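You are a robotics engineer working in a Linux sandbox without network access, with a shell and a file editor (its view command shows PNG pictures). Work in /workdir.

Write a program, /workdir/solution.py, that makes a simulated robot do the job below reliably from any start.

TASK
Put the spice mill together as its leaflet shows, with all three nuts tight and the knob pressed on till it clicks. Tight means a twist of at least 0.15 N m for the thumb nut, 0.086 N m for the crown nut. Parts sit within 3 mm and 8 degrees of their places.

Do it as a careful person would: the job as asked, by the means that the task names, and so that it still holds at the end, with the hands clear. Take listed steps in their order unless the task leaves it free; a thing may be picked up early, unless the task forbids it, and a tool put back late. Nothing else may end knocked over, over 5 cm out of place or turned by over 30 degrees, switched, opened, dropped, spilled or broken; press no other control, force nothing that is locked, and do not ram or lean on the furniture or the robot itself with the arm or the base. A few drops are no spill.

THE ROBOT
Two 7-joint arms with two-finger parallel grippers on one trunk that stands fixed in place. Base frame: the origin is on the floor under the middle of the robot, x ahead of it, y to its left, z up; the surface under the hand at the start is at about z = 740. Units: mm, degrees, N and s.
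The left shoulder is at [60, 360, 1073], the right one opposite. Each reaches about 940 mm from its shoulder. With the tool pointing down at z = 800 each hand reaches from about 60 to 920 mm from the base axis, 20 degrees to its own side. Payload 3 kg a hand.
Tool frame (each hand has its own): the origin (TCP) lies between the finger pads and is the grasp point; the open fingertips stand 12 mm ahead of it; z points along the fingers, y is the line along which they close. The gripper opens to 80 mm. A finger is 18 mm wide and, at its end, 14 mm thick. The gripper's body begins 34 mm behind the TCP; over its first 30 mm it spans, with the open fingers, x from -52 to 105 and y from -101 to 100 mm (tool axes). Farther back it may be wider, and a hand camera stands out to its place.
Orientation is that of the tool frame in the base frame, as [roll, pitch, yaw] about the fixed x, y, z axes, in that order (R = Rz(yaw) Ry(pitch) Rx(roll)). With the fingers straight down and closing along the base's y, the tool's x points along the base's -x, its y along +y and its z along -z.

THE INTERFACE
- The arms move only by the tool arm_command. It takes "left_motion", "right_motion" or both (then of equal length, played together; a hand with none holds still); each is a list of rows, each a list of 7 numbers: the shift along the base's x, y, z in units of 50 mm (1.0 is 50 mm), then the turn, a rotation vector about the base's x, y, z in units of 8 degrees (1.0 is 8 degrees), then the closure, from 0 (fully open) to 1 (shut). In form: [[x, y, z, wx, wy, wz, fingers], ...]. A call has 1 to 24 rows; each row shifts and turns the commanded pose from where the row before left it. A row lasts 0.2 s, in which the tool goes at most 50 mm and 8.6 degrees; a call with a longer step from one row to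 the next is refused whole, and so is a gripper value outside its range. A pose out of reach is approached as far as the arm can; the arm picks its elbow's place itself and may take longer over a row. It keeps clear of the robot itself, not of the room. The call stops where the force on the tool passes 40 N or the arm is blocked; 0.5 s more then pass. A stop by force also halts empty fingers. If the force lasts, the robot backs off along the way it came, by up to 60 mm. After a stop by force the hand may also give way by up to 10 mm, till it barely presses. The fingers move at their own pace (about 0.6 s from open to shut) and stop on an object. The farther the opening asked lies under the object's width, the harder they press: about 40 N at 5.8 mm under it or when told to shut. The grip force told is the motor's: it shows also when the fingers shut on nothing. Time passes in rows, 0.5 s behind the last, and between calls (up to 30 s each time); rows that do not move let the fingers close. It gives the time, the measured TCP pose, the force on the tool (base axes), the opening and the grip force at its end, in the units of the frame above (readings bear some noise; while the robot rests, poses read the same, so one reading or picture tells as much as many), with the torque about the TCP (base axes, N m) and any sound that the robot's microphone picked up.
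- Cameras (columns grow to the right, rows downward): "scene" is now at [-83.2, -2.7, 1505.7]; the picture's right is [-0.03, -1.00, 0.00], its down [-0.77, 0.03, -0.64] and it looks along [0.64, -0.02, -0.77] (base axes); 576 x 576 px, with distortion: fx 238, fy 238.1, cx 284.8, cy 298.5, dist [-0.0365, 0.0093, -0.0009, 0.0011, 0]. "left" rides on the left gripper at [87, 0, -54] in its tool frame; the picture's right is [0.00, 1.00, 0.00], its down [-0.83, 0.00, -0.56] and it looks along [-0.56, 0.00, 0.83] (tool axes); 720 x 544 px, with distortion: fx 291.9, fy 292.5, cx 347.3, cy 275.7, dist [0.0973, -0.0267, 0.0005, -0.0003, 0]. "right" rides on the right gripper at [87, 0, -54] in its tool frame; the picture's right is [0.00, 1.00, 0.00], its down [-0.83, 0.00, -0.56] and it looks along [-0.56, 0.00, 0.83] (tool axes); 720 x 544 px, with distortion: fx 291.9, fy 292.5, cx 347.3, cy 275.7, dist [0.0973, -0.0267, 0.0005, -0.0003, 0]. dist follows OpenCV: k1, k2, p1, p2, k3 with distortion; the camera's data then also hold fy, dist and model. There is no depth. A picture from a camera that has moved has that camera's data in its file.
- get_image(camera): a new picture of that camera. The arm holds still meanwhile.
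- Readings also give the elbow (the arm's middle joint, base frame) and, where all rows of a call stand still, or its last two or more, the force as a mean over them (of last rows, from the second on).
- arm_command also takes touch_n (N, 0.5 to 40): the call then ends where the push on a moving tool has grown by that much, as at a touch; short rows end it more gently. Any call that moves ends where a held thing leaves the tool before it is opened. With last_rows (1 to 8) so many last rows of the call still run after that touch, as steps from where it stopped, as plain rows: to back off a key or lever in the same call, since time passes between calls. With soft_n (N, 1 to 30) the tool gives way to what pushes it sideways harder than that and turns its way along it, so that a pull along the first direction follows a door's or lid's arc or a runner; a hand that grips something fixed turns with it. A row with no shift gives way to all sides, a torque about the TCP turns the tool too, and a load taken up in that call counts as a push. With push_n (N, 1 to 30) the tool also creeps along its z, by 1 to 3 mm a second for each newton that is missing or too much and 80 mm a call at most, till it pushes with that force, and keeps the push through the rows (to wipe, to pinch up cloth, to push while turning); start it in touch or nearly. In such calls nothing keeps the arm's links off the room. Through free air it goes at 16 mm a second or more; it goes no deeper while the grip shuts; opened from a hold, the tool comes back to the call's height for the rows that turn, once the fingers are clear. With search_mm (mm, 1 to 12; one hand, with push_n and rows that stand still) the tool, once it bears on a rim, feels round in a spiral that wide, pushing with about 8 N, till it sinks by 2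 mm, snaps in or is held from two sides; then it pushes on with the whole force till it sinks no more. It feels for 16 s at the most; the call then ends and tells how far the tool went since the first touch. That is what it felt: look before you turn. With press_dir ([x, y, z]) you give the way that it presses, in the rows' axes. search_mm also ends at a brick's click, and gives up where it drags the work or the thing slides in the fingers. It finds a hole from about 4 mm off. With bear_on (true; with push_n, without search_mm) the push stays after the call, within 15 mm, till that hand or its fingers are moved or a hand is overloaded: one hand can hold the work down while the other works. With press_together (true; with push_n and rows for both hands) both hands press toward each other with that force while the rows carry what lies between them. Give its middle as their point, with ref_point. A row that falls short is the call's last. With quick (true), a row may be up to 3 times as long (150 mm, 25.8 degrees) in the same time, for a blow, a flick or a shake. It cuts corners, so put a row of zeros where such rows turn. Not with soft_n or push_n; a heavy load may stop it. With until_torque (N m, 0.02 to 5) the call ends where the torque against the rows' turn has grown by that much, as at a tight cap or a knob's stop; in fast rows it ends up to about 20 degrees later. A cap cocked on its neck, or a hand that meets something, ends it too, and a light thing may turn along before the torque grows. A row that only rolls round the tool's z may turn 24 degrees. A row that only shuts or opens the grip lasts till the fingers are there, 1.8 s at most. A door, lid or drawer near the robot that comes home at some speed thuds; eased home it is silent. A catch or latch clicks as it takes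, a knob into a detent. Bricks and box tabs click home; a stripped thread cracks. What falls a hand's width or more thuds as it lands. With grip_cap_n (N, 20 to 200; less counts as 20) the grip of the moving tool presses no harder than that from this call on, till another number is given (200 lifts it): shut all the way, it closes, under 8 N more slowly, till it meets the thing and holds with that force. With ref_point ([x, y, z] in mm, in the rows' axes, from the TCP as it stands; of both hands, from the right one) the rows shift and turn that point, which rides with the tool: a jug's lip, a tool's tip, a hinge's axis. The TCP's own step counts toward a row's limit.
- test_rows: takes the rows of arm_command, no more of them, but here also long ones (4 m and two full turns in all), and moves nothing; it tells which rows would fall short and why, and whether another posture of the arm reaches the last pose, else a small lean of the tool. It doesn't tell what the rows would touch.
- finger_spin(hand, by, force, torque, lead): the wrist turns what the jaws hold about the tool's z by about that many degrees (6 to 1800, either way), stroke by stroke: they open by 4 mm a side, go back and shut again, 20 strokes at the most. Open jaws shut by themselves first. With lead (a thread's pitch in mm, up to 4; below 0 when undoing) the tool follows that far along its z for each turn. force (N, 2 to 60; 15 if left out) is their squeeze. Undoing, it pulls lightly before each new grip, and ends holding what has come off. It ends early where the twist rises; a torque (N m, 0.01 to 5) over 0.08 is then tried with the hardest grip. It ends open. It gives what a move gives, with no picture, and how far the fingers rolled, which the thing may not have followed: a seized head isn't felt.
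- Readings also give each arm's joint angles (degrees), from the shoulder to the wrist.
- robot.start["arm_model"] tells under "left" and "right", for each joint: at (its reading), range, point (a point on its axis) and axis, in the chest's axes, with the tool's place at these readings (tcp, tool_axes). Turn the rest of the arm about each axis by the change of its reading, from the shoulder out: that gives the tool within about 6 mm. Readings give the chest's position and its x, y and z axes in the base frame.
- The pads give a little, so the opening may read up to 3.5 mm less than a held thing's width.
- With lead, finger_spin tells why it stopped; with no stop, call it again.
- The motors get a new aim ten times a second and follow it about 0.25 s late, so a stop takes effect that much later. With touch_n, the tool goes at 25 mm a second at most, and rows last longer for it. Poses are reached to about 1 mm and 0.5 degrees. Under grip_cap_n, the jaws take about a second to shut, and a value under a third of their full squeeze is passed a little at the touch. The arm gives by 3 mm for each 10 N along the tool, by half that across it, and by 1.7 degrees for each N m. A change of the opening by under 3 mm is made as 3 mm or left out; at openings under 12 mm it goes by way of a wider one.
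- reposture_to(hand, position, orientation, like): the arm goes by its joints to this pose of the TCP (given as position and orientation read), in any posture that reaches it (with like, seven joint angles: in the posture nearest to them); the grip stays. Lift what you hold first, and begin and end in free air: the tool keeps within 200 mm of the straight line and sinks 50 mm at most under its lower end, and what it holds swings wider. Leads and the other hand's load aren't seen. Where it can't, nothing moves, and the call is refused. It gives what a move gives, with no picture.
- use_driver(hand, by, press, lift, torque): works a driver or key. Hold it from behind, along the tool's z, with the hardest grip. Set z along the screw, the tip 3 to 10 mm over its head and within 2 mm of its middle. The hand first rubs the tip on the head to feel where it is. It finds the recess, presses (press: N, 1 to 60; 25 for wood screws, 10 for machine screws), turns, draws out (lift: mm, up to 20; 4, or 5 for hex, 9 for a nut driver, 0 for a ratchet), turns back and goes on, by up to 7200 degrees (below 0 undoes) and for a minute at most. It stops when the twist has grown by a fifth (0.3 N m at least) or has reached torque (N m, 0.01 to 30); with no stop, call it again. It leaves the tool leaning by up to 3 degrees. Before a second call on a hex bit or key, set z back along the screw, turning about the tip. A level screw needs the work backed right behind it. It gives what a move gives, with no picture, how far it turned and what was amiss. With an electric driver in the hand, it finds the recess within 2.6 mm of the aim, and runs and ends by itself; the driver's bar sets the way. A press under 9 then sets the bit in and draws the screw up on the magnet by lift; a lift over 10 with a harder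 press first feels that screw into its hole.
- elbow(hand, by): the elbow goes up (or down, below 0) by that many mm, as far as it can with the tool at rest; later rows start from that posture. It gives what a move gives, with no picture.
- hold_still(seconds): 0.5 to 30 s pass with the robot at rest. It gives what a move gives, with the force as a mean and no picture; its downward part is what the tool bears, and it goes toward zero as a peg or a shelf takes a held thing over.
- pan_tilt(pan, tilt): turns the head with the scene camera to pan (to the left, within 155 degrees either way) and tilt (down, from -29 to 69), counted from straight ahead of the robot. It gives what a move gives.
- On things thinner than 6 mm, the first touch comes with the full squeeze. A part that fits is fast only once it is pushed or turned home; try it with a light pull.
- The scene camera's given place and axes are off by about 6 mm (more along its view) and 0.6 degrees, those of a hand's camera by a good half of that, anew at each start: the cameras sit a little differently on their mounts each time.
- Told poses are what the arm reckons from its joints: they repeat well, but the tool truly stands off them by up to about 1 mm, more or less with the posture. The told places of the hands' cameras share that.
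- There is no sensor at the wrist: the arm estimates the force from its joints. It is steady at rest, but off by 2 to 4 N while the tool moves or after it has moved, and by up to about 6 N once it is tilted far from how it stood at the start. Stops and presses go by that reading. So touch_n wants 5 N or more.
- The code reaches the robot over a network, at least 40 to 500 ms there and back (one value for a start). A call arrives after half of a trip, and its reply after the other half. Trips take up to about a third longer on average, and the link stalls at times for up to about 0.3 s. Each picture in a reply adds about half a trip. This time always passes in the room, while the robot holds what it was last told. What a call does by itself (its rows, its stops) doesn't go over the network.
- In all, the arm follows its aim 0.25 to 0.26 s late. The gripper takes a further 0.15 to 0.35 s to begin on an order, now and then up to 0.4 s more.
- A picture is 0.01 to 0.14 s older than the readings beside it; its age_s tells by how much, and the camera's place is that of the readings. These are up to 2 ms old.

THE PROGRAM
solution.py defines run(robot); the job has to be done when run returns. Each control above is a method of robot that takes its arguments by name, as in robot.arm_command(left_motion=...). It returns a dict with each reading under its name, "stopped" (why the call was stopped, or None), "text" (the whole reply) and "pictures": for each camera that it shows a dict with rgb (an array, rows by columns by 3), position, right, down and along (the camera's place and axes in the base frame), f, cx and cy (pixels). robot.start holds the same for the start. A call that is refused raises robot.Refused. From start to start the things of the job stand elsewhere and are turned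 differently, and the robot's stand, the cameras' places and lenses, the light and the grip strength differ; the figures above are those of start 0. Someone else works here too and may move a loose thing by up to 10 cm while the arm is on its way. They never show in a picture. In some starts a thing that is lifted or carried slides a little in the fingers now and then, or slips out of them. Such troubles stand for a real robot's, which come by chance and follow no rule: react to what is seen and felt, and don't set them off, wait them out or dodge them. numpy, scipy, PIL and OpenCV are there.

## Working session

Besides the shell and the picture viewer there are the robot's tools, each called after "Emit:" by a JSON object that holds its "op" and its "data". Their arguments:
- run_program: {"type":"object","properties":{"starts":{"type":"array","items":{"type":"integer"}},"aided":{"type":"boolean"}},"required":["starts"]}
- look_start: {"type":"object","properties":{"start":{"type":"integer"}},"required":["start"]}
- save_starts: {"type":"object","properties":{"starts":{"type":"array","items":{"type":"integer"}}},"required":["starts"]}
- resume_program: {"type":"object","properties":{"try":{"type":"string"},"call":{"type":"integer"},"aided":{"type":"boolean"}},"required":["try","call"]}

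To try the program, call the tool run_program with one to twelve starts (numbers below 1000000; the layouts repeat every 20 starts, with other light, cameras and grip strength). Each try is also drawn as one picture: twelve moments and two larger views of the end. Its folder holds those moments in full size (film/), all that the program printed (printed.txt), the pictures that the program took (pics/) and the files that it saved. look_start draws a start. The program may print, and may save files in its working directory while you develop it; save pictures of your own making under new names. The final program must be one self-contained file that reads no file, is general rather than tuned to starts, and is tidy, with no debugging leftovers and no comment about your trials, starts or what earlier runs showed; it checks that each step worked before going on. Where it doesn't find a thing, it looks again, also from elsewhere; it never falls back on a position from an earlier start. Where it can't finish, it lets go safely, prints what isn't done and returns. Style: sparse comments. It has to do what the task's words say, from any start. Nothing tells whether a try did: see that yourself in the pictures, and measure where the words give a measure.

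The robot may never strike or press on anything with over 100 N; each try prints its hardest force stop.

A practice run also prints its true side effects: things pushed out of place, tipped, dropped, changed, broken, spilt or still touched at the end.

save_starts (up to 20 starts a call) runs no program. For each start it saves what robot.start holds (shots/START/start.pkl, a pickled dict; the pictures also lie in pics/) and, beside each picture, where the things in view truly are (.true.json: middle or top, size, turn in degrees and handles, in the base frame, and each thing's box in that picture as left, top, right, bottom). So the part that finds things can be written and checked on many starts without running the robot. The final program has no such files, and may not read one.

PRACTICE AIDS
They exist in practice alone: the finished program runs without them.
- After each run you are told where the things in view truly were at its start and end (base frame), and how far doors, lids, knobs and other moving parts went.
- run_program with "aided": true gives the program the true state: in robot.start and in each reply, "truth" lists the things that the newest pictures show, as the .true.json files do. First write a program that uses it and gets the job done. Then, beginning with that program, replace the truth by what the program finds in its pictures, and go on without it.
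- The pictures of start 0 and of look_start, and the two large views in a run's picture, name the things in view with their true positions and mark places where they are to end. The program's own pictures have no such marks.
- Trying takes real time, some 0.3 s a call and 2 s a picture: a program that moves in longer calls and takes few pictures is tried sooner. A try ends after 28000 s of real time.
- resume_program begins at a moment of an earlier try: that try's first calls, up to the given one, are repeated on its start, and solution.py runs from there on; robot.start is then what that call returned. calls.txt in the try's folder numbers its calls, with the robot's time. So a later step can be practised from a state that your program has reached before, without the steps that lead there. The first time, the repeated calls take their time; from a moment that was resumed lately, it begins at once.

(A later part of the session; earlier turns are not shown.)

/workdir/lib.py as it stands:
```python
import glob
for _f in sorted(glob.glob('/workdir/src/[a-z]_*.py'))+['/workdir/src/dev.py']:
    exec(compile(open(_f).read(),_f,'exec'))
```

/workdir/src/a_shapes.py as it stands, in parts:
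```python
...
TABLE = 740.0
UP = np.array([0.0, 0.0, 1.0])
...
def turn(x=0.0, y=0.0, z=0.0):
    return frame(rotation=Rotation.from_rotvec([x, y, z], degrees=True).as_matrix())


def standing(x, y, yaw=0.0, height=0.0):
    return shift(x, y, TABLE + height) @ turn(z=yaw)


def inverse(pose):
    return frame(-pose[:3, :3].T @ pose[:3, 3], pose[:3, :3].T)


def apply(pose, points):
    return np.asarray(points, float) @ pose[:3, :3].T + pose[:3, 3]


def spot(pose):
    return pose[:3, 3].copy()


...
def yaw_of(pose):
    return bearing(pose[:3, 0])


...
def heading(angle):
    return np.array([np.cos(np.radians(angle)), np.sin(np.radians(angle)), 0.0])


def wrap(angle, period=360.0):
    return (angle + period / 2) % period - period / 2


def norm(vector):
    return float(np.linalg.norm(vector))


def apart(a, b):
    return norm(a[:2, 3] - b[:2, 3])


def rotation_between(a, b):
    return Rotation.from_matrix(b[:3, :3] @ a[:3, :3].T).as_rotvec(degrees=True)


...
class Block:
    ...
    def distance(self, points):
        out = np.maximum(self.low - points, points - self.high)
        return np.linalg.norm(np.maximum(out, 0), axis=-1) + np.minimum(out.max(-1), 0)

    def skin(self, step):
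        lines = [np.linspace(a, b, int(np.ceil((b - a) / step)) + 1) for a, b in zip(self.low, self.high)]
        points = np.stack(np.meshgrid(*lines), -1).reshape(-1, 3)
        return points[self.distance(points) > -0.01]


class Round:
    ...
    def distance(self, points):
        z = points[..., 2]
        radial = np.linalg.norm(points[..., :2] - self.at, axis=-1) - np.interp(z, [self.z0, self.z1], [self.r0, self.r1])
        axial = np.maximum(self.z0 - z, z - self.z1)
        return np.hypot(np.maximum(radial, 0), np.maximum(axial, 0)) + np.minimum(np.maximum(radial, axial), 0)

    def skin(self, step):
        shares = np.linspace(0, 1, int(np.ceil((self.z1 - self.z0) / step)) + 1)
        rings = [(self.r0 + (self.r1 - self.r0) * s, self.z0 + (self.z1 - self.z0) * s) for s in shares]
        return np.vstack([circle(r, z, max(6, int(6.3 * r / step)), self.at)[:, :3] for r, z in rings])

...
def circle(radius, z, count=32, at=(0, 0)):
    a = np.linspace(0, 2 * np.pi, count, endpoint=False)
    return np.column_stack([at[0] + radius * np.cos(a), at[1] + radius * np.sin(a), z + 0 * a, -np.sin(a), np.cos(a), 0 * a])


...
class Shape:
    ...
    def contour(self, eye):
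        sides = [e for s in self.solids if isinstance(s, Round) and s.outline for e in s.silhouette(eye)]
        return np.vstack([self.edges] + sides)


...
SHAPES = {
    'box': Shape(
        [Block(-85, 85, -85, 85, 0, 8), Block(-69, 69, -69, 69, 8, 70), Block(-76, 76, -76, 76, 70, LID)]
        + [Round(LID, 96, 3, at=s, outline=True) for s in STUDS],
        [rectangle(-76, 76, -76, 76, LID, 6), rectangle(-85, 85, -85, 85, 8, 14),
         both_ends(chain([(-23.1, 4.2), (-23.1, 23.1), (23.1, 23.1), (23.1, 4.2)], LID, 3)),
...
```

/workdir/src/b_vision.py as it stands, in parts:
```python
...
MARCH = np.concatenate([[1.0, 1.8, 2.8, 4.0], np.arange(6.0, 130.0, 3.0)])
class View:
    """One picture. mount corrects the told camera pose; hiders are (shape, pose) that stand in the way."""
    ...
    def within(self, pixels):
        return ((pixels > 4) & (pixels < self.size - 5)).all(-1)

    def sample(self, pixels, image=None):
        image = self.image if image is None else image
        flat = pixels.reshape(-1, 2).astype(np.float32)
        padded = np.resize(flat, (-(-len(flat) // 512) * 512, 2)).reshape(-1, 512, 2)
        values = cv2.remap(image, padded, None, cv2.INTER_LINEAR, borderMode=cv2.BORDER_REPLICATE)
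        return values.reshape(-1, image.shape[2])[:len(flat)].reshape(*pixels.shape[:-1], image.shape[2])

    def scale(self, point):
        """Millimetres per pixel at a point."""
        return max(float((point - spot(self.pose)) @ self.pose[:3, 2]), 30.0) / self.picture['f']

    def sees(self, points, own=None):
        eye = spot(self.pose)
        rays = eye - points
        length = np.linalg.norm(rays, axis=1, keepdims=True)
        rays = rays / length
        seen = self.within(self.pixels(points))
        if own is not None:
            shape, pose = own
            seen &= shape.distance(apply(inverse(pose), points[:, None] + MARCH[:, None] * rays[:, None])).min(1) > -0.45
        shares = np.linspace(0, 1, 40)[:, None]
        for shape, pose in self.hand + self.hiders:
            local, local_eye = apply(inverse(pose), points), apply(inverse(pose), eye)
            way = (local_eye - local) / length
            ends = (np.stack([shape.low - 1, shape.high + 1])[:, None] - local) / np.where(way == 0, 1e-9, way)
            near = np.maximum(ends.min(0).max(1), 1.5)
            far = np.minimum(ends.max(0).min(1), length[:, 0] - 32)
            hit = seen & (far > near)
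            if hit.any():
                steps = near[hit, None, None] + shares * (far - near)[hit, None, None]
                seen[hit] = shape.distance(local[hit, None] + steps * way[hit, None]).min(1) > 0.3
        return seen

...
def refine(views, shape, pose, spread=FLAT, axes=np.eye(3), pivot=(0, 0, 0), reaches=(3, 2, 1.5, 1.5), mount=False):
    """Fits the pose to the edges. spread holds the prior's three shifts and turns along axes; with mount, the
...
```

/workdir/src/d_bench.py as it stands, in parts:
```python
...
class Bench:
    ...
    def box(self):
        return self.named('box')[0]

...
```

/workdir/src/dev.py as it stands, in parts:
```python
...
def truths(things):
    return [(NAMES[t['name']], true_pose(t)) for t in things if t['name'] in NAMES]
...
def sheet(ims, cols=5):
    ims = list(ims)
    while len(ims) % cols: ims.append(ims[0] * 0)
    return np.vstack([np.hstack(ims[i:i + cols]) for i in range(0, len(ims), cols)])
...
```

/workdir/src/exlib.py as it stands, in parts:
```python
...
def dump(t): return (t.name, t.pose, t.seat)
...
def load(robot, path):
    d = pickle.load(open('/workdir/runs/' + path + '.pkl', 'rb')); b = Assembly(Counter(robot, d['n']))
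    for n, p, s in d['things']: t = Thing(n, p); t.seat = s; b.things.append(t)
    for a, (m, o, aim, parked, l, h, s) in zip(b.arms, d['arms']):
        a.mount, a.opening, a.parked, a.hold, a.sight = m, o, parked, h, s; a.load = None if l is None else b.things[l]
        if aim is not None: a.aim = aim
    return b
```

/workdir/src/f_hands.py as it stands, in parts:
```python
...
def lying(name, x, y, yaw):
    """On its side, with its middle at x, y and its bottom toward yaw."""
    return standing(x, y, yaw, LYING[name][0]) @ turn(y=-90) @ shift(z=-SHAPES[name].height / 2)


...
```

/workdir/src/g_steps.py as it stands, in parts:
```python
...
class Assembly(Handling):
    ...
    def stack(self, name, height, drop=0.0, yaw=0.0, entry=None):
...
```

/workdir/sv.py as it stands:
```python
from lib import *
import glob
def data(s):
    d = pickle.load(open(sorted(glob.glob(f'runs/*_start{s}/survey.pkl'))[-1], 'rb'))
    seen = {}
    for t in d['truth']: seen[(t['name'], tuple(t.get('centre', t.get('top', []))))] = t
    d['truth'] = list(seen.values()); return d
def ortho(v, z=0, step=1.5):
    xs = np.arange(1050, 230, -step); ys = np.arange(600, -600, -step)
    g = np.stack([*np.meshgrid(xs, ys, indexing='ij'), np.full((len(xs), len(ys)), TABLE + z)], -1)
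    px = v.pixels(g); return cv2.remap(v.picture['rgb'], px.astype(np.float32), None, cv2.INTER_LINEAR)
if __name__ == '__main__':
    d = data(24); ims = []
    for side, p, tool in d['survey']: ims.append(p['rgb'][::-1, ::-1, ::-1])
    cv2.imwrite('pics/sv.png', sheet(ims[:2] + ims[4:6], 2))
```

View /workdir/pics/sv.png

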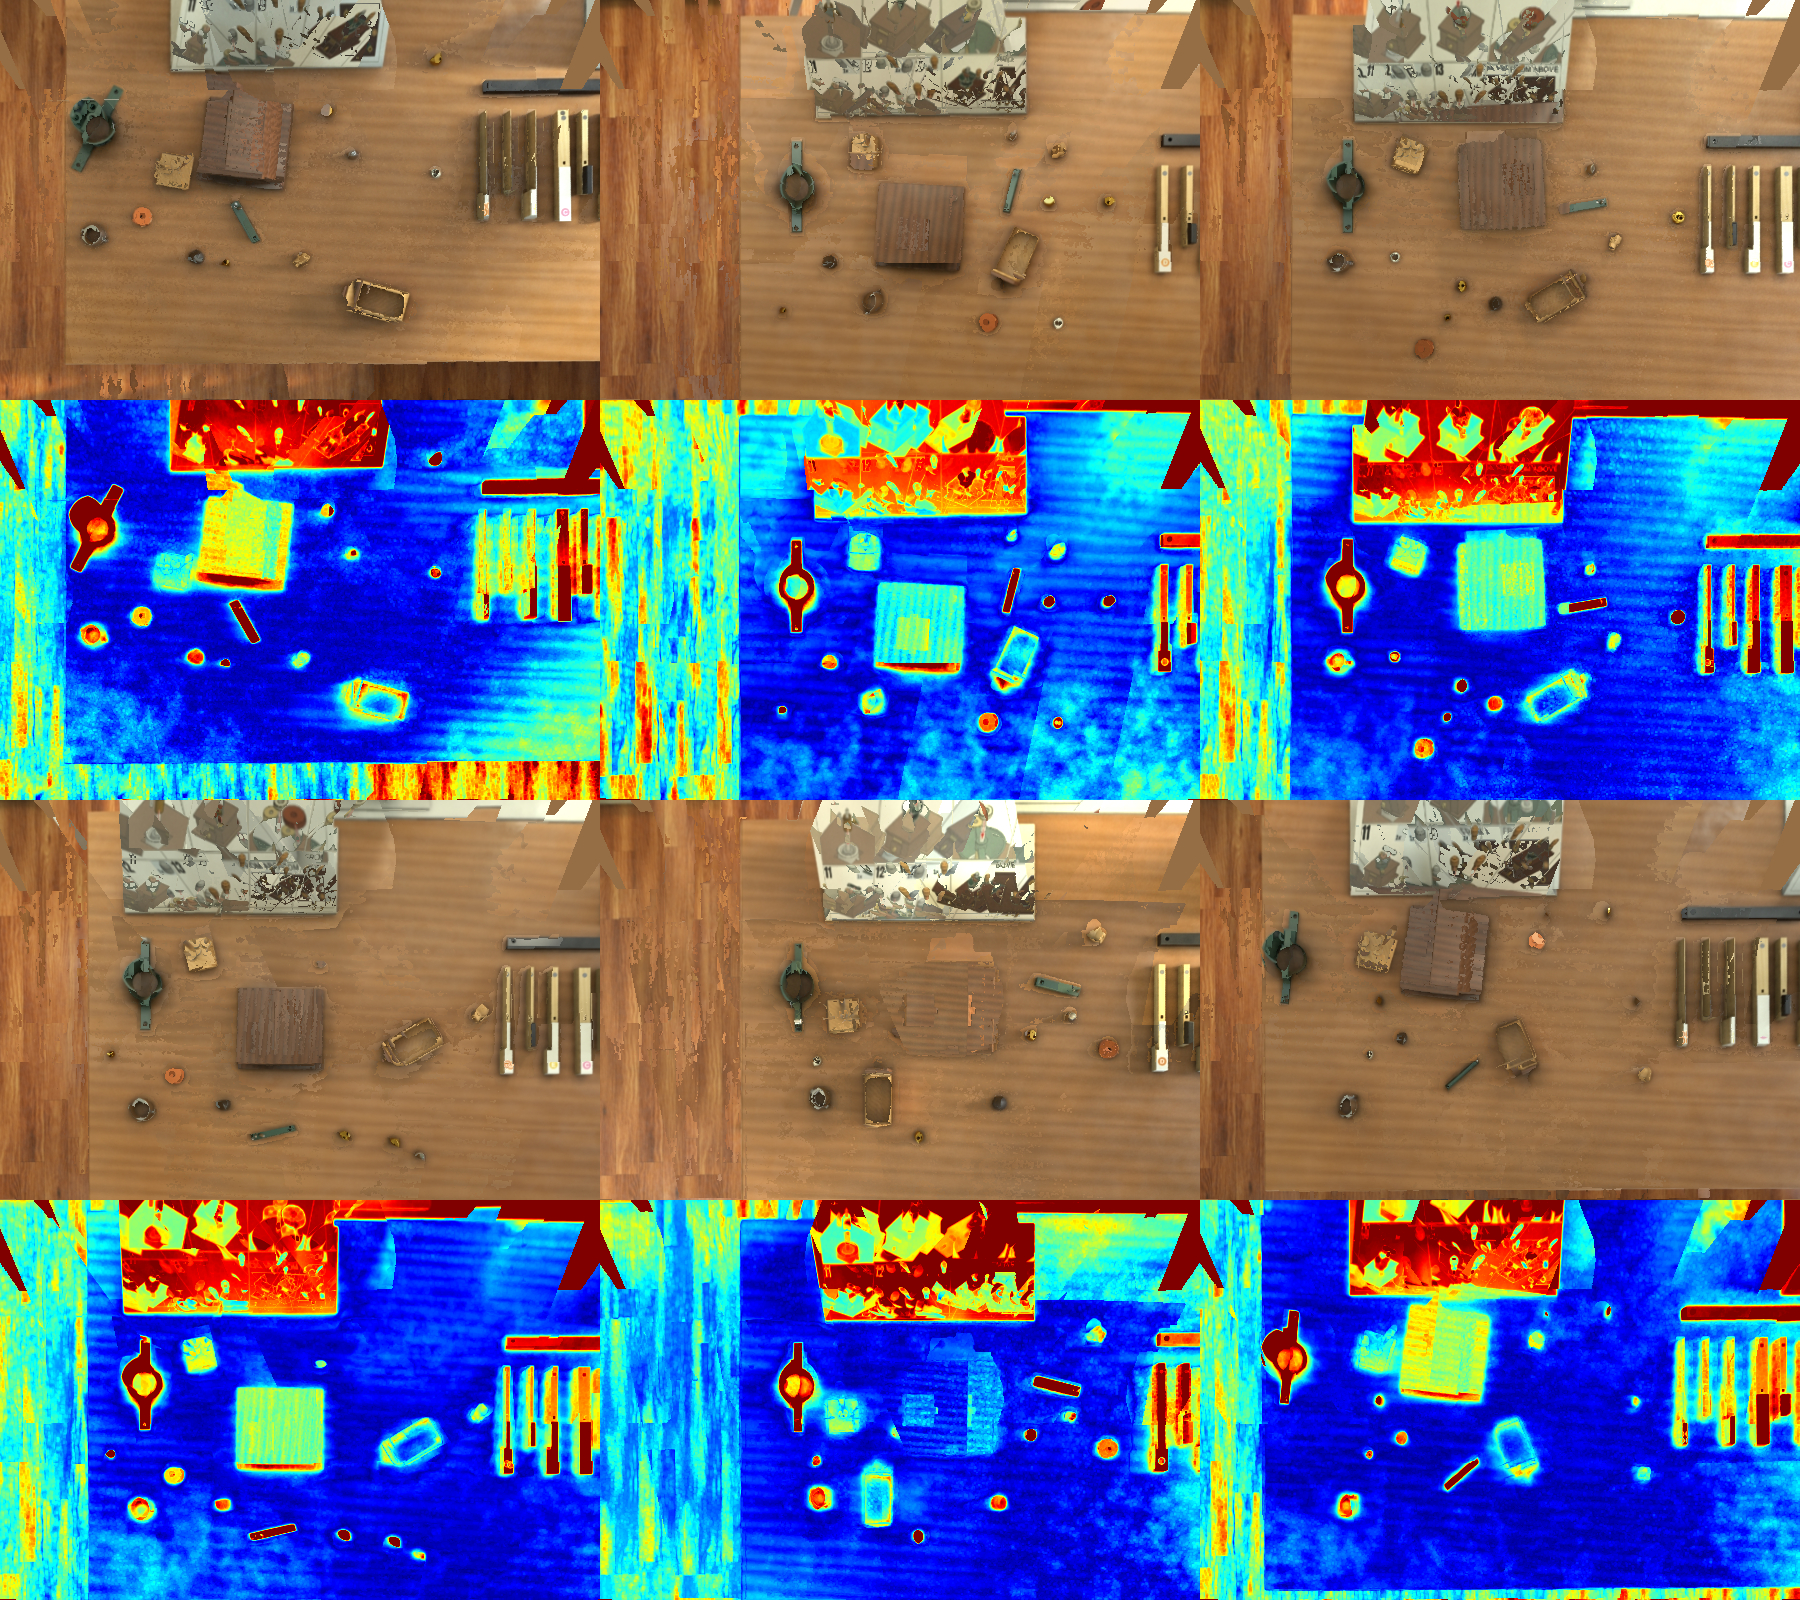

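```bash
cd /workdir && cat > src/e_chart.py <<'EOF'


# ---------------------------------------------------------------- maps of the table

class Chart:
    """Maps of a part of the table from above, merged from several views."""

    STEP = 2.0
    TURNS = 12

    def __init__(self, views, low=(260, -600), high=(1060, 600)):
        self.views, self.low = views, np.array(low, float)
        lines = [np.arange(a, b, self.STEP) for a, b in zip(low, high)]
        self.grid = np.stack(np.meshgrid(*lines, [TABLE], indexing='ij'), -1)[:, :, 0].astype(np.float32)
        self.masks = [view.mask() for view in views]
        self.levels = {}

    def cell(self, points):
        return np.round((np.asarray(points)[..., :2] - self.low) / self.STEP).astype(int)

    def layers(self, height):
        """Each view's image of the level plane at this height, and how well it shows each cell."""
        coarse = cv2.resize(self.grid, None, fx=0.25, fy=0.25, interpolation=cv2.INTER_AREA) + height * UP
        size = self.grid.shape[1::-1]
        for view, mask in zip(self.views, self.masks):
            pixels = cv2.resize(view.pixels(coarse).astype(np.float32), size)
            rays = spot(view.pose) - coarse
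            steep = cv2.resize((rays[..., 2] / np.linalg.norm(rays, axis=2)).astype(np.float32) ** 4, size)
            yield view, cv2.remap(view.image, pixels, None, cv2.INTER_LINEAR), steep * cv2.remap(mask, pixels, None, cv2.INTER_NEAREST)

    def edges(self, height):
        """For each direction of the normal, how clearly an edge at this height runs through each cell."""
        if height not in self.levels:
            total, weights = np.zeros((self.TURNS, *self.grid.shape[:2]), np.float32), 0.05
            for view, image, weight in self.layers(height):
                if not weight.any():
                    continue
                x, y, w, h = cv2.boundingRect((weight > 0).astype(np.uint8))
                part = np.s_[y:y + h, x:x + w]
                gx, gy = (cv2.Sobel(image[part], cv2.CV_32F, *order, scale=0.125) for order in ((0, 1), (1, 0)))
                xx, xy, yy = (cv2.GaussianBlur(cv2.transform(t, np.ones((1, 3))), (0, 0), 0.6) for t in (gx * gx, gx * gy, gy * gy))
                half = self.TURNS // 2
                for k in range(half):
                    c, s = (float(v) for v in heading(180 * k / self.TURNS)[:2])
                    square = np.clip(xx * c * c + 2 * xy * c * s + yy * s * s, 0, xx + yy)
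                    a, b = np.sqrt(square), np.sqrt(xx + yy - square)
                    clear = weight[part] * (a - b) / (np.maximum(a, b) + 2 * view.floor)
                    total[k][part] += np.maximum(clear, 0)
                    total[k + half][part] += np.maximum(-clear, 0)
                weights = weights + weight
            self.levels[height] = np.pad(total / weights, ((0, 0), (64, 64), (64, 64)))
        return self.levels[height]

    def search(self, shape, rest, period, count):
        """The best matches, as (score, pose), of the shape in its resting pose, turned about the vertical."""
        eye = apply(inverse(rest), 2000 * UP)
        edges = shape.contour(eye)
        rays = (eye - edges[:, :3]) / 2000
        edges = edges[shape.distance(edges[:, None, :3] + MARCH[:, None] * rays[:, None]).min(1) > -0.45]
        points, tangents = apply(rest, edges[:, :3]), edges[:, 3:] @ rest[:3, :3].T
        level = abs(tangents[:, 2]) < 0.8
        points, tangents = points[level], tangents[level]
        size = np.linalg.norm(points[:, :2], axis=1).max()
        rows, columns = self.grid.shape[:2]
        best, yaws = np.zeros((2, rows, columns), np.float32)
        for yaw in np.arange(0, max(period, 1), np.clip(260 / size, 2.5, 12)):
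            cells = np.round(apply(turn(z=yaw), points)[:, :2] / self.STEP).astype(int) + 64
            normals = np.degrees(np.arctan2(tangents[:, 1], tangents[:, 0])) + yaw + 90
            score = np.zeros_like(best)
            for (i, j), normal, z in zip(cells, np.round(normals * self.TURNS / 180).astype(int), points[:, 2]):
                score += self.edges(3 * round(z / 3))[normal % self.TURNS, i:i + rows, j:j + columns]
            yaws[score > best] = yaw
            best = np.maximum(best, score)
        matches = []
        for _ in range(count):
            i, j = np.unravel_index(best.argmax(), best.shape)
            matches.append((best[i, j] / len(points), standing(*self.grid[i, j, :2], yaws[i, j]) @ rest))
            cv2.circle(best, (int(j), int(i)), int(max(size / 2, 14) / self.STEP), 0, -1)
        return matches
EOF
python3 - <<'EOF'
s=open('src/b_vision.py').read()
s=s.replace('''    def sees(self, points, own=None):''','''    def mask(self):
        """1 at the pixels that neither the hand nor a hider covers."""
        mask = np.pad(np.ones(self.size[::-1] - 24, np.uint8), 12)
        for shape, pose in self.hand + self.hiders:
            for solid in shape.solids:
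                points = apply(pose, solid.skin(12))
                points = points[(points - spot(self.pose)) @ self.pose[:3, 2] > 15]
                if len(points) > 2:
                    hull = cv2.convexHull(self.pixels(points).astype(np.int32))
                    cv2.fillConvexPoly(mask, hull, 0)
                    cv2.polylines(mask, [hull], True, 0, int(np.clip(8 / self.scale(points.mean(0)), 4, 30)))
        return mask

    def sees(self, points, own=None):''')
open('src/b_vision.py','w').write(s)
EOF
cat > sv3.py <<'EOF'
from sv import *
import sys
for s in map(int,sys.argv[1:]):
    d=data(s); T=truths(d['truth']); t0=time.time()
    views=[View(p,tool=tool) for side,p,tool in d['survey']]
    if s==24: cv2.imwrite('pics/sv.png',sheet([v.picture['rgb'][...,::-1]*v.mask()[...,None] for v in views[:4]],2))
    ch=Chart(views); m=ch.search(SHAPES['box'],np.eye(4),180,3); box=[p for n,p in T if n=='box'][0]
    print(s,'box',[(round(float(sc),2),round(apart(p,box)),round(wrap(yaw_of(p)-yaw_of(box),180))) for sc,p in m],round(time.time()-t0,1))
    mounts={}
    for side in ('left','right'):
        cv=[View(p,tool=tool) for sd,p,tool in d['calib'] if sd==side]
        pose,sup=refine(cv,SHAPES['box'],m[0][1],(20,20,.7,.01,.01,20),mount=True,reaches=(14,10,7,5,3,2,1.5,1.5))
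        mounts[side]=inverse(cv[0].told)@cv[0].pose; print('  ',side,round(sup,2),spot(pose)-spot(box),spot(mounts[side]),rotation_between(np.eye(4),mounts[side]))
    pickle.dump((mounts,pose),open(f'pics/mount{s}.pkl','wb'))
    views=[View(p,mounts[side],tool) for side,p,tool in d['survey']]
    for v in views: v.hiders=[(SHAPES['box'],pose)]
    ch=Chart(views)
    for n in ('drawer','block','cone','ring','spacer','hopper','thumb nut','washer','collar','crank','crown nut','knob'):
        sh=SHAPES[n]; rest,per=(inverse(standing(0,0))@lying(n,0,0,0),360) if n=='knob' else (np.eye(4),sh.period)
        m=ch.search(sh,rest,per,5); o=[]
        for sc,p in m:
            c=apply(p,(sh.low+sh.high)/2); dd,nn,q=min(((norm((apply(q,(SHAPES[k].low+SHAPES[k].high)/2)-c)[:2]),k,q) for k,q in T if k!='spindle'),key=lambda a:a[0])
            o.append(f'{sc:.2f}:'+('-' if dd>15 else (f'OK{dd:.0f}' if nn==n else nn[:5])))
        print('  ',n.ljust(10),' '.join(x.ljust(11) for x in o))
    print(time.time()-t0)
EOF
python3 sv3.py 24 32
```

```text
24 box [(0.45, 2, 0), (0.23, 452, -4), (0.21, 517, 3)] 1.3
   left 0.89 [0.34 0.11 0.48] [0.7  3.14 1.64] [-0.05 -0.09 -0.03]
   right 0.78 [ 0.31 -0.62  0.43] [2.66 1.03 3.69] [ 0.2   0.06 -0.24]
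   drawer     0.53:OK1    0.49:-      0.42:-      0.41:-      0.39:-     
   block      0.59:OK1    0.42:-      0.40:drawe  0.39:-      0.38:-     
   cone       0.56:OK2    0.46:washe  0.41:thumb  0.41:thumb  0.34:ring  
   ring       0.57:OK1    0.30:colla  0.26:cone   0.25:-      0.25:hoppe 
   spacer     0.59:cone   0.49:OK1    0.45:-      0.43:washe  0.36:thumb 
   hopper     0.54:OK1    0.27:-      0.26:-      0.24:-      0.22:-     
   thumb nut  0.49:OK1    0.45:washe  0.42:OK2    0.41:cone   0.33:-     
   washer     0.62:OK1    0.39:cone   0.39:space  0.38:thumb  0.37:thumb 
   collar     0.51:OK0    0.45:ring   0.41:cone   0.35:thumb  0.34:-     
   crank      0.57:-      0.56:-      0.53:-      0.52:OK1    0.52:-     
   crown nut  0.60:washe  0.48:thumb  0.47:thumb  0.45:cone   0.44:ring  
   knob       0.41:-      0.37:ring   0.34:-      0.32:-      0.32:thumb 
6.385632038116455
32 box [(0.44, 2, 1), (0.24, 381, -89), (0.23, 385, -89)] 1.2
   left 0.82 [-0.19  0.34  0.39] [  0.77   1.53 -11.09] [-0.03  0.4   0.29]
   right 0.89 [-0.1   0.84 -0.42] [ 1.22 -1.23  0.38] [ 0.16 -0.12  0.01]
   drawer     0.60:OK3    0.57:-      0.45:-      0.43:-      0.39:-     
   block      0.62:OK0    0.46:drawe  0.46:-      0.43:-      0.39:-     
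   cone       0.50:OK1    0.40:space  0.40:washe  0.37:thumb  0.34:thumb 
   ring       0.58:OK1    0.32:colla  0.27:-      0.26:-      0.25:drawe 
   spacer     0.58:cone   0.52:washe  0.51:-      0.51:OK0    0.37:thumb 
   hopper     0.51:OK1    0.28:-      0.27:-      0.24:-      0.23:-     
   thumb nut  0.44:OK1    0.43:washe  0.41:OK1    0.37:crown  0.35:cone  
   washer     0.61:OK1    0.41:-      0.37:crown  0.37:-      0.35:-     
   collar     0.51:OK1    0.44:ring   0.36:cone   0.34:thumb  0.33:thumb 
   crank      0.57:-      0.56:-      0.54:-      0.53:-      0.52:-     
   crown nut  0.50:washe  0.48:OK1    0.46:thumb  0.45:ring   0.39:thumb 
   knob       0.44:-      0.39:ring   0.36:-      0.35:OK2    0.34:-     
6.212193489074707
```

```bash
cd /workdir && cat > sv4.py <<'EOF'
from sv import *
import sys
def faces(shape, pose):
    low, high = apply(pose, shape.skin).min(0), apply(pose, shape.skin).max(0)
    g = np.stack(np.meshgrid(*[np.arange(a, b, 1.5) for a, b in zip(low, high)], indexing='ij'), -1)[:, :, ::-1].reshape(-1, len(np.arange(low[2], high[2], 1.5)), 3)
    inside = shape.distance(apply(inverse(pose), g)) < -1.2
    p = g[np.arange(len(g)), inside.argmax(1)][inside.any(1)]
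    return p[::max(1, len(p) // 150)]
def tint(c): return np.stack([c[...,0]-c[...,2], c[...,1]-(c[...,0]+c[...,2])/2, c.mean(-1)],-1)
out=[]
for s in range(20,34):
    d=data(s); T=truths(d['truth']); t0=time.time()
    views=[View(p,tool=tool) for side,p,tool in d['survey']]
    ch=Chart(views); m=ch.search(SHAPES['box'],np.eye(4),180,3); box=[p for n,p in T if n=='box'][0]
    print(s,'box',[(round(float(sc),2),round(apart(p,box)),round(wrap(yaw_of(p)-yaw_of(box),180))) for sc,p in m],end=' ')
    mounts={}
    for side in ('left','right'):
        cv=[View(p,tool=tool) for sd,p,tool in d['calib'] if sd==side]
        pose,sup=refine(cv,SHAPES['box'],m[0][1],(20,20,.7,.01,.01,20),mount=True,reaches=(14,10,7,5,3,2,1.5,1.5))
        mounts[side]=inverse(cv[0].told)@cv[0].pose; print('  ',side,round(sup,2),(spot(pose)-spot(box)).round(1),spot(mounts[side]).round(1),end='')
    print()
    pickle.dump((mounts,pose),open(f'pics/mount{s}.pkl','wb'))
    views=[View(p,mounts[side],tool) for side,p,tool in d['survey']]
    for v in views: v.hiders=[(SHAPES['box'],pose)]
    ch=Chart(views)
    refs=[np.median(im[w>0.15],0) for v,im,w in Chart(views,(350,-350),(800,290)).layers(0)]
    for n in ('drawer','block','cone','ring','spacer','hopper','thumb nut','washer','collar','crank','crown nut','knob'):
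        sh=SHAPES[n]; rest,per=(inverse(standing(0,0))@lying(n,0,0,0),360) if n=='knob' else (np.eye(4),sh.period)
        F=apply(inverse(rest),faces(sh,rest))
        m=ch.search(sh,rest,per,10)+[(-1,q) for k,q in T if k==n]
        for rank,(sc,p) in enumerate(m):
            c=apply(p,(sh.low+sh.high)/2); dd,nn,q=min(((norm((apply(q,(SHAPES[k].low+SHAPES[k].high)/2)-c)[:2]),k,q) for k,q in T if k!='spindle'),key=lambda a:a[0])
            order=np.argsort([norm(spot(v.pose)-c) for v in views])
            vs=[i for i in order if views[i].sees(c[None]+[[0,0,10]]).all()][:3]
            if not vs: continue
            p2,sup=refine([views[i] for i in vs],sh,p,(3,3,.01,.01,.01,5 if per else .01),reaches=(3,1.5,1.5))
            cols=np.array([np.median(tint(views[i].sample(views[i].pixels(apply(p2,F)))-refs[i]),0) for i in vs])
            out.append((s,n,rank,float(sc),sup,np.median(cols,0),nn if dd<15 else '-',c,wrap(yaw_of(p2@inverse(rest))-yaw_of(q@inverse(rest)),per or 1)))
pickle.dump(out,open('pics/cands.pkl','wb'))
EOF
time python3 sv4.py; cat > sv5.py <<'EOF'
from lib import *
out=pickle.load(open('pics/cands.pkl','rb'))
for n in dict.fromkeys(o[1] for o in out):
    tr=[o for o in out if o[1]==n and o[3]<0]; ok=[o for o in out if o[1]==n and o[3]>0 and o[6]==n]
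    C=np.array([o[5] for o in tr])
    print(n,len(tr),'found',len(ok),'ranks',[o[2] for o in ok],'yawerr',max(abs(o[8]) for o in ok).__round__())
    print('    score',min(o[3] for o in ok).__round__(2),'sup',np.percentile([o[4] for o in tr],(0,50)),'col med',np.median(C,0),'min',C.min(0),'max',C.max(0))
EOF
python3 sv5.py
```

```text
20 box [(0.45, 4, 0), (0.28, 490, -90), (0.27, 497, -88)]    left 0.85 [-0.4 -0.3  0.1] [-3.7  2.6 -2.7]   right 0.81 [-0.2  0.5  0.1] [-2.3 -0.3  8.9]
21 box [(0.49, 4, 0), (0.35, 543, -90), (0.32, 520, -90)]    left 0.85 [-0.2  0.6  1.1] [3.6 3.6 1.6]   right 0.68 [-0.6  1.2 -0. ] [3.6 0.5 4.9]
22 box [(0.38, 3, 0), (0.33, 571, -83), (0.31, 622, -83)]    left 0.88 [0.2 0.8 0.3] [-1.5  0.9 -2.7]   right 0.88 [ 0.3  0.1 -0.6] [-0.7 -2.1 -1.3]
23 box [(0.41, 2, 0), (0.33, 567, -13), (0.31, 547, -13)]    left 0.88 [-0.  -0.2  0.8] [ 0.1  0.1 -0.1]   right 0.84 [0.  0.2 0.5] [3.  4.3 3.6]
24 box [(0.45, 2, 0), (0.23, 452, -4), (0.21, 517, 3)]    left 0.89 [0.3 0.1 0.5] [0.7 3.1 1.6]   right 0.78 [ 0.3 -0.6  0.4] [2.7 1.  3.7]
25 box [(0.35, 1, 0), (0.3, 494, 80), (0.26, 543, 80)]    left 0.77 [0.8 0.6 1.5] [-1.8 -2.3  0.7]   right 0.84 [ 0.5 -0.5  0.9] [-0.4  0.9 -1.1]
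26 box [(0.46, 4, 0), (0.27, 488, -90), (0.25, 494, -90)]    left 0.77 [-0.   0.3  0. ] [ 3.7 -3.1  2.5]   right 0.9 [-0.2  0.5 -0.1] [ 2.2 -0.2 -0.7]
27 box [(0.4, 4, 0), (0.3, 498, -3), (0.27, 507, -3)]    left 0.84 [-0.4 -0.3  1. ] [3.2 0.1 0.4]   right 0.79 [-0.2  0.5 -0.2] [-0.2  1.8 -4.7]
28 box [(0.4, 3, 2), (0.35, 523, -88), (0.33, 502, -88)]    left 0.78 [0.6 0.3 0.4] [-2.7  1.1  8.4]   right 0.91 [ 0.9 -0.1 -0.2] [ 0.4  3.3 -1.6]
29 box [(0.42, 0, 0), (0.36, 542, -90), (0.31, 548, -90)]    left 0.73 [ 0.2 -0.3 -0.3] [-0.7  2.   0.4]   right 0.87 [ 0.7 -0.4  0.7] [ -0.1  -3.7 -10.5]
30 box [(0.43, 7, 1), (0.34, 539, 1), (0.29, 538, 1)]    left 0.9 [-0.   0.   0.1] [-3.4 -5.   0.2]   right 0.77 [-0.2 -0.3 -0.5] [-0.3  3.3 -5.8]
31 box [(0.46, 1, 0), (0.34, 543, -3), (0.3, 552, -3)]    left 0.84 [0.4 0.  0.1] [ 0.1  1.8 -3.6]   right 0.83 [-0.2 -0.2  0.5] [-0.1 -1.5 -3. ]
32 box [(0.44, 2, 1), (0.24, 381, -89), (0.23, 385, -89)]    left 0.82 [-0.2  0.3  0.4] [  0.8   1.5 -11.1]   right 0.89 [-0.1  0.8 -0.4] [ 1.2 -1.2  0.4]
33 box [(0.34, 3, -2), (0.33, 573, -84), (0.29, 628, -82)]    left 0.89 [-0.8 -1.5  0. ] [0.7 0.1 7. ]   right 0.77 [-0.4  0.1 -0.2] [-4.4 -0.3  2.5]
drawer 14 found 14 ranks [0, 0, 0, 0, 0, 0, 0, 0, 0, 9, 0, 0, 0, 0] yawerr 1
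    score 0.38 sup [0.46 0.67] col med [-0.    0.03 -0.19] min [-0.17 -0.   -0.35] max [ 0.04  0.04 -0.05]
block 14 found 14 ranks [0, 0, 0, 0, 0, 0, 0, 0, 0, 0, 0, 0, 0, 0] yawerr 1
    score 0.54 sup [0.64 0.94] col med [0.01 0.06 0.22] min [-0.06  0.04  0.06] max [0.07 0.08 0.31]
cone 14 found 14 ranks [0, 0, 0, 0, 0, 0, 0, 0, 0, 0, 0, 0, 0, 0] yawerr 0
    score 0.47 sup [0.61 0.87] col med [-0.55 -0.01 -0.13] min [-0.59 -0.03 -0.21] max [-0.53  0.01  0.06]
ring 14 found 14 ranks [0, 0, 0, 0, 0, 0, 0, 0, 0, 0, 0, 0, 0, 0] yawerr 67
    score 0.54 sup [0.73 0.91] col med [-0.53 -0.01  0.24] min [-0.59 -0.03  0.2 ] max [-0.49  0.01  0.45]
spacer 14 found 14 ranks [2, 1, 1, 1, 1, 2, 2, 1, 1, 1, 1, 2, 3, 1] yawerr 0
    score 0.45 sup [0.66 0.77] col med [ 0.31  0.19 -0.14] min [ 0.23  0.18 -0.26] max [ 0.41  0.25 -0.06]
hopper 14 found 14 ranks [0, 0, 0, 0, 0, 0, 0, 0, 0, 0, 0, 0, 0, 0] yawerr 0
    score 0.45 sup [0.64 0.83] col med [-0.63  0.11 -0.45] min [-0.65  0.09 -0.56] max [-0.59  0.12 -0.35]
thumb nut 28 found 28 ranks [0, 1, 0, 1, 0, 3, 0, 1, 0, 2, 0, 1, 0, 1, 0, 1, 0, 1, 0, 1, 0, 1, 0, 1, 0, 2, 0, 1] yawerr 0
    score 0.34 sup [0.64 0.88] col med [ 0.42  0.27 -0.03] min [ 0.32  0.22 -0.29] max [0.5  0.3  0.22]
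washer 14 found 14 ranks [0, 0, 0, 0, 0, 0, 0, 0, 0, 0, 0, 0, 0, 0] yawerr 0
    score 0.58 sup [0.6  0.83] col med [-0.48  0.02  0.59] min [-0.63 -0.01  0.48] max [-0.42  0.03  0.7 ]
collar 14 found 14 ranks [0, 0, 0, 0, 0, 0, 0, 0, 0, 0, 0, 0, 0, 0] yawerr 0
    score 0.48 sup [0.6  0.83] col med [ 0.34 -0.06 -0.24] min [ 0.27 -0.08 -0.4 ] max [ 0.37 -0.04  0.06]
crank 14 found 8 ranks [8, 4, 3, 6, 4, 8, 5, 8] yawerr 180
    score 0.47 sup [0.68 0.85] col med [-0.67  0.12 -0.23] min [-0.75  0.11 -0.32] max [-0.63  0.15 -0.14]
crown nut 14 found 14 ranks [4, 4, 2, 4, 6, 4, 4, 5, 2, 3, 1, 5, 1, 3] yawerr 0
    score 0.36 sup [0.46 0.72] col med [-0.54 -0.01  0.26] min [-0.58 -0.02  0.14] max [-0.47 -0.01  0.42]
knob 14 found 8 ranks [2, 4, 3, 6, 2, 3, 3, 8] yawerr 19
    score 0.34 sup [0.47 0.75] col med [0.02 0.06 0.24] min [-0.01  0.05  0.14] max [0.08 0.08 0.32]
real	2m41.927s
user	2m41.749s
sys	0m3.179s
```

```bash
cd /workdir && cat > src/e_chart.py <<'EOF'


# ---------------------------------------------------------------- maps of the table

# colours as against the table's, in logarithms: red over blue, green over both, brightness
TINTS = {
    'box': (-0.2, -0.05, -0.3), 'drawer': (0, 0.03, -0.1), 'block': (0, 0.06, 0.22), 'knob': (0.02, 0.06, 0.22),
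    'cone': (-0.55, -0.01, -0.1), 'ring': (-0.53, -0.01, 0.25), 'crown nut': (-0.52, -0.01, 0.25), 'spindle': (-0.45, 0, 0.1),
    'spacer': (0.31, 0.19, -0.14), 'thumb nut': (0.42, 0.27, -0.03), 'collar': (0.34, -0.06, -0.2),
    'washer': (-0.48, 0.02, 0.6), 'hopper': (-0.63, 0.11, -0.45), 'crank': (-0.67, 0.12, -0.23), 'label': (0.1, 0.2, -0.1),
}


def likeness(tint, name):
    return np.exp(-0.5 * np.square((tint - np.float32(TINTS[name])) / np.float32([0.17, 0.05, 0.3])).sum(-1))


def top_face(shape, pose):
    """Points just under the surface that shows from above."""
    skin = apply(pose, shape.skin)
    step = max(1.5, norm(shape.high - shape.low) / 70)
    lines = [np.arange(b, a, -step) for a, b in zip(skin.min(0), skin.max(0))]
    columns = np.stack(np.meshgrid(*lines, indexing='ij'), -1).reshape(-1, len(lines[2]), 3)
    inside = shape.distance(apply(inverse(pose), columns)) < -1.2
    points = columns[np.arange(len(columns)), inside.argmax(1)][inside.any(1)]
    return points[np.random.default_rng(0).permutation(len(points))[:40]]


class Chart:
    """Maps of a part of the table from above, merged from several views."""

    STEP = 2.0
    TURNS = 12
    BORDER = 64

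    def __init__(self, views, low=(260, -600), high=(1060, 600)):
        self.views, self.low = views, np.array(low, float)
        lines = [np.arange(a, b, self.STEP) for a, b in zip(low, high)]
        self.grid = np.stack(np.meshgrid(*lines, [TABLE], indexing='ij'), -1)[:, :, 0].astype(np.float32)
        self.masks = [view.mask() for view in views]
        self.levels = {}

    def layers(self, height):
        """Each view's image of the level plane at this height, and how well it shows each cell."""
        coarse = cv2.resize(self.grid, None, fx=0.25, fy=0.25, interpolation=cv2.INTER_AREA) + height * UP
        size = self.grid.shape[1::-1]
        for view, mask in zip(self.views, self.masks):
            pixels = cv2.resize(view.pixels(coarse).astype(np.float32), size)
            rays = spot(view.pose) - coarse
            steep = cv2.resize((rays[..., 2] / np.linalg.norm(rays, axis=2)).astype(np.float32) ** 4, size)
            yield view, cv2.remap(view.image, pixels, None, cv2.INTER_LINEAR), steep * cv2.remap(mask, pixels, None, cv2.INTER_NEAREST)

    def level(self, height):
        """The tint of each cell and, for each direction of the normal, how clearly an edge runs through it."""
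        if height not in self.levels:
            edges, tints = np.zeros((self.TURNS, *self.grid.shape[:2]), np.float32), np.zeros_like(self.grid)
            weights = np.full(self.grid.shape[:2], 1e-6, np.float32)
            for view, image, weight in self.layers(height):
                x, y, w, h = cv2.boundingRect((weight > 0).astype(np.uint8))
                if min(w, h) < 3:
                    continue
                part = np.s_[y:y + h, x:x + w]
                gx, gy = (cv2.Sobel(image[part], cv2.CV_32F, *order, scale=0.125) for order in ((0, 1), (1, 0)))
                xx, xy, yy = (cv2.GaussianBlur(cv2.transform(t, np.ones((1, 3))), (0, 0), 0.6) for t in (gx * gx, gx * gy, gy * gy))
                for k in range(self.TURNS // 2):
                    c, s = (float(v) for v in heading(180 * k / self.TURNS)[:2])
                    square = np.clip(xx * c * c + 2 * xy * c * s + yy * s * s, 0, xx + yy)
                    a, b = np.sqrt(square), np.sqrt(xx + yy - square)
                    clear = weight[part] * (a - b) / (np.maximum(a, b) + 2 * view.floor)
                    edges[k][part] += np.maximum(clear, 0)
                    edges[k + self.TURNS // 2][part] += np.maximum(-clear, 0)
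                tints[part] += weight[part][..., None] * view.tint(image[part])
                weights += weight
            border = [(self.BORDER, self.BORDER)] * 2
            self.levels[height] = np.pad(tints / weights[..., None], border + [(0, 0)]), np.pad(edges / (weights + 0.05), [(0, 0)] + border)
        return self.levels[height]

    def search(self, name, rest, count=4):
        """The best matches, as (score, pose), of a thing in this resting pose, turned about the vertical."""
        shape = SHAPES[name]
        eye = apply(inverse(rest), 2000 * UP)
        edges = shape.contour(eye)
        rays = (eye - edges[:, :3]) / 2000
        shown = shape.distance(edges[:, None, :3] + MARCH[:, None] * rays[:, None]).min(1) > -0.45
        edges = edges[shown & (abs(edges[:, 3:] @ rest[2, :3]) < 0.8)]
        points, tangents, face = apply(rest, edges[:, :3]), edges[:, 3:] @ rest[:3, :3].T, top_face(shape, rest)
        normals = np.degrees(np.arctan2(tangents[:, 1], tangents[:, 0])) + 90
        edge_maps = [self.level(3 * round(z / 3))[1] for z in points[:, 2]]
        likes = {z: likeness(self.level(z)[0], name) for z in set(6 * np.round(face[:, 2] / 6))}
        size = np.linalg.norm(points[:, :2], axis=1).max()
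        rows, columns = self.grid.shape[:2]

        def mean(maps, samples, yaw):
            total = np.zeros((rows, columns), np.float32)
            for values, (i, j) in zip(maps, np.round(apply(turn(z=yaw), samples)[:, :2] / self.STEP).astype(int) + self.BORDER):
                total += values[i:i + rows, j:j + columns]
            return total / len(samples)

        best, yaws = np.zeros((2, rows, columns), np.float32)
        period = shape.period if abs(rest[2, 2]) > 0.95 else 360
        for yaw in np.arange(0, max(period, 1), np.clip(260 / size, 2.5, 12)):
            turns = np.round((normals + yaw) * self.TURNS / 180).astype(int) % self.TURNS
            score = mean([m[k] for m, k in zip(edge_maps, turns)], points, yaw)
            score *= np.sqrt(0.03 + mean([likes[6 * round(z / 6)] for z in face[:, 2]], face, yaw))
            yaws[score > best] = yaw
            best = np.maximum(best, score)
        matches = []
        for _ in range(count):
            i, j = np.unravel_index(best.argmax(), best.shape)
            matches.append((float(best[i, j]), standing(*self.grid[i, j, :2], yaws[i, j]) @ rest))
            cv2.circle(best, (int(j), int(i)), int(max(size / 2, 14) / self.STEP), 0, -1)
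        return matches
EOF
python3 - <<'EOF'
s=open('src/b_vision.py').read()
s=s.replace('''    def mask(self):''','''    @functools.cached_property
    def wood(self):
        """The table's colour in this picture."""
        points = np.stack(np.meshgrid(np.arange(350, 800, 8), np.arange(-380, 300, 8), [TABLE]), -1).reshape(-1, 3)
        pixels = self.pixels(points)
        pixels = pixels[self.within(pixels)]
        colours = self.sample(pixels[self.mask()[tuple(pixels.astype(int).T[::-1])] > 0]) if len(pixels) else []
        return np.median(colours if len(colours) else self.image.reshape(-1, 3), axis=0)

    def tint(self, colours):
        return (colours - self.wood) @ np.float32([[1, -0.5, 1 / 3], [0, 1, 1 / 3], [-1, -0.5, 1 / 3]])

    def mask(self):''')
s=s.replace('''        flat = pixels.reshape(-1, 2).astype(np.float32)
''','''        flat = pixels.reshape(-1, 2).astype(np.float32)
        if not len(flat):
            return np.zeros((*pixels.shape[:-1], image.shape[2]), np.float32)
''')
s=s.replace('''        colours = self.sample(pixels[self.mask()[tuple(pixels.astype(int).T[::-1])] > 0]) if len(pixels) else []
''','''        colours = self.sample(pixels[self.mask()[tuple(pixels.astype(int).T[::-1])] > 0])
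''')
open('src/b_vision.py','w').write(s)
EOF
cat > sv3.py <<'EOF'
from sv import *
import sys
res={}
for s in map(int,sys.argv[1:]):
    d=data(s); T=truths(d['truth']); t0=time.time()
    views=[View(p,tool=tool) for side,p,tool in d['survey']]
    ch=Chart(views); m=ch.search('box',np.eye(4),3); box=[p for n,p in T if n=='box'][0]
    mounts,pose=pickle.load(open(f'pics/mount{s}.pkl','rb'))
    views=[View(p,mounts[side],tool) for side,p,tool in d['survey']]
    F=apply(box,top_face(SHAPES['box'],np.eye(4))); lid=np.median([np.median(v.tint(v.sample(v.pixels(F))),0) for v in views if v.sees(F).mean()>.8],0)
    cv=[View(p,mounts[side],tool) for side,p,tool in d['calib']]+views; lab=[]
    for k in range(4):
        b=box@turn(z=90*k); P=apply(b,[(x,-69.2,z) for x in range(-24,25,4) for z in (53,55,57,59)]); c=[]
        for v in cv:
            ok=v.sees(P,(SHAPES['box'],b))
            if ok.sum()>10: c.append(np.median(v.tint(v.sample(v.pixels(P[ok]))),0))
        lab.append((len(c),np.median(c,0) if c else None))
    print(s,[(round(sc,2),round(apart(p,box))) for sc,p in m[:2]],'lid',lid,'label',lab[0],[(n,None if c is None else round(float(c[1]),2)) for n,c in lab[1:]])
    for v in views: v.hiders=[(SHAPES['box'],pose)]
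    ch=Chart(views)
    for n in ('drawer','block','cone','ring','spacer','hopper','thumb nut','washer','collar','crank','crown nut','knob'):
        sh=SHAPES[n]; rest=inverse(standing(0,0))@lying(n,0,0,0) if n=='knob' else np.eye(4)
        m=ch.search(n,rest,5); good=[]; bad=[(0,'')]
        for sc,p in m:
            c=apply(p,(sh.low+sh.high)/2); dd,nn,q=min(((norm((apply(q,(SHAPES[k].low+SHAPES[k].high)/2)-c)[:2]),k,q) for k,q in T if k!='spindle'),key=lambda a:a[0])
            if nn==n and dd<8: good.append(sc)
            elif not (nn==n and dd<40): bad.append((sc,nn[:4] if dd<40 else '-'))
        good=min((sorted(good)[::-1]+[0,0])[:1+(n=='thumb nut')])
        res.setdefault(n,[]).append(f'{good*100:.0f}/{max(bad)[0]*100:.0f}{max(bad)[1]}')
for n,r in res.items(): print(n.ljust(10),' '.join(x.ljust(9) for x in r))
EOF
(python3 sv3.py 20 21 22 23 24 25 26 > /tmp/a.txt & python3 sv3.py 27 28 29 30 31 32 33 > /tmp/b.txt; wait); cat /tmp/a.txt /tmp/b.txt
```

```text
20 [(0.42, 4), (0.18, 58)] lid [-0.2  -0.04 -0.21] label (5, array([ 0.02,  0.04, -0.55], dtype=float32)) [(2, -0.04), (0, None), (3, -0.02)]
21 [(0.45, 4), (0.18, 59)] lid [-0.16 -0.04 -0.17] label (5, array([ 0.02,  0.11, -0.12], dtype=float32)) [(2, -0.05), (0, None), (3, -0.01)]
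22 [(0.34, 3), (0.2, 537)] lid [-0.26 -0.05 -0.2 ] label (5, array([ 0.21,  0.18, -0.32], dtype=float32)) [(4, -0.06), (0, None), (2, -0.02)]
23 [(0.36, 2), (0.17, 543)] lid [-0.22 -0.03 -0.13] label (2, array([ 0.32,  0.18, -0.29], dtype=float32)) [(0, None), (2, -0.01), (3, -0.03)]
24 [(0.42, 2), (0.18, 57)] lid [-0.15 -0.05 -0.29] label (2, array([ 0.4 ,  0.24, -0.08], dtype=float32)) [(0, None), (2, -0.03), (2, -0.02)]
25 [(0.33, 1), (0.15, 473)] lid [-0.22 -0.05 -0.18] label (0, None) [(3, -0.02), (6, -0.05), (1, -0.06)]
26 [(0.42, 4), (0.18, 56)] lid [-0.23 -0.05 -0.16] label (5, array([ 0.11,  0.09, -0.48], dtype=float32)) [(2, -0.05), (0, None), (3, -0.02)]
drawer     37/37-    40/33-    0/33-     38/36-    34/33-    36/32-    39/36-   
block      59/32draw 52/32draw 48/28-    56/33draw 51/31draw 50/25draw 59/32draw
cone       40/24-    42/23-    40/21-    45/25-    42/22-    41/18-    47/24-   
ring       52/15-    50/18-    51/17-    56/16-    51/17-    49/14-    55/15-   
spacer     45/19-    40/21-    44/27thum 39/23-    38/25thum 41/28thum 43/22-   
hopper     42/9-     38/7-     34/8-     36/10-    47/8-     37/8-     40/8-    
thumb nut  35/11-    41/9-     23/7spac  29/13-    36/10-    26/10-    38/9spac 
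washer     62/29-    62/25-    60/22-    60/24-    58/28-    56/26-    64/28-   
collar     49/11-    46/11-    47/10-    47/16-    49/12-    47/8ring  50/11-   
crank      48/24-    47/25-    44/21-    51/22-    47/22-    45/24-    45/23-   
crown nut  36/39wash 35/39wash 36/40wash 39/35wash 33/44wash 31/38wash 40/46wash
knob       36/22bloc 35/27bloc 36/24bloc 26/23bloc 26/23bloc 25/22draw 28/25bloc
27 [(0.36, 4), (0.17, 499)] lid [-0.23 -0.04 -0.12] label (3, array([ 0.36,  0.21, -0.49], dtype=float32)) [(6, -0.03), (2, -0.05), (0, None)]
28 [(0.37, 3), (0.19, 497)] lid [-0.21 -0.04 -0.17] label (7, array([ 0.12,  0.17, -0.1 ], dtype=float32)) [(2, -0.06), (0, None), (2, -0.03)]
29 [(0.38, 0), (0.19, 516)] lid [-0.25 -0.05 -0.21] label (5, array([ 0.18,  0.16, -0.24], dtype=float32)) [(3, -0.07), (0, None), (2, -0.01)]
30 [(0.4, 7), (0.18, 544)] lid [-0.18 -0.05 -0.24] label (3, array([ 0.36,  0.21, -0.43], dtype=float32)) [(3, -0.01), (1, -0.05), (0, None)]
31 [(0.43, 1), (0.19, 71)] lid [-0.24 -0.04 -0.17] label (2, array([ 0.36,  0.21, -0.26], dtype=float32)) [(5, -0.03), (2, -0.05), (0, None)]
32 [(0.4, 2), (0.17, 58)] lid [-0.2  -0.05 -0.16] label (0, None) [(2, -0.01), (5, -0.04), (1, -0.05)]
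33 [(0.31, 3), (0.2, 535)] lid [-0.25 -0.04 -0.16] label (4, array([ 0.28,  0.19, -0.32], dtype=float32)) [(4, -0.05), (0, None), (3, -0.02)]
drawer     41/30-    41/37-    0/30-     0/37-     44/37-    45/29-    37/31-   
block      57/29draw 53/28draw 54/20-    58/30draw 55/31draw 56/31draw 54/27draw
cone       43/23-    44/23wash 43/19crow 41/24-    43/19-    43/19-    44/22-   
ring       54/15-    55/18-    54/14-    54/17-    53/19-    51/17-    54/17-   
spacer     42/21-    46/21thum 45/23-    40/21thum 46/24thum 44/24thum 39/23-   
hopper     40/7-     37/8-     40/9-     40/7-     36/8-     45/7-     33/8-    
thumb nut  35/8spac  38/13-    35/11-    34/12spac 36/10-    34/10-    37/11-   
washer     60/25-    46/30-    53/24-    61/24crow 62/24-    56/29-    60/24crow
collar     47/10-    50/16-    50/11-    48/11-    49/9-     48/8wash  43/11-   
crank      41/26-    48/25-    38/27-    44/23-    49/24-    47/22-    43/26hopp
crown nut  31/41wash 42/48wash 39/36wash 45/40wash 36/39wash 39/28wash 42/40wash
knob       32/21bloc 39/23bloc 24/23bloc 39/23bloc 31/22bloc 31/26draw 34/25bloc
```

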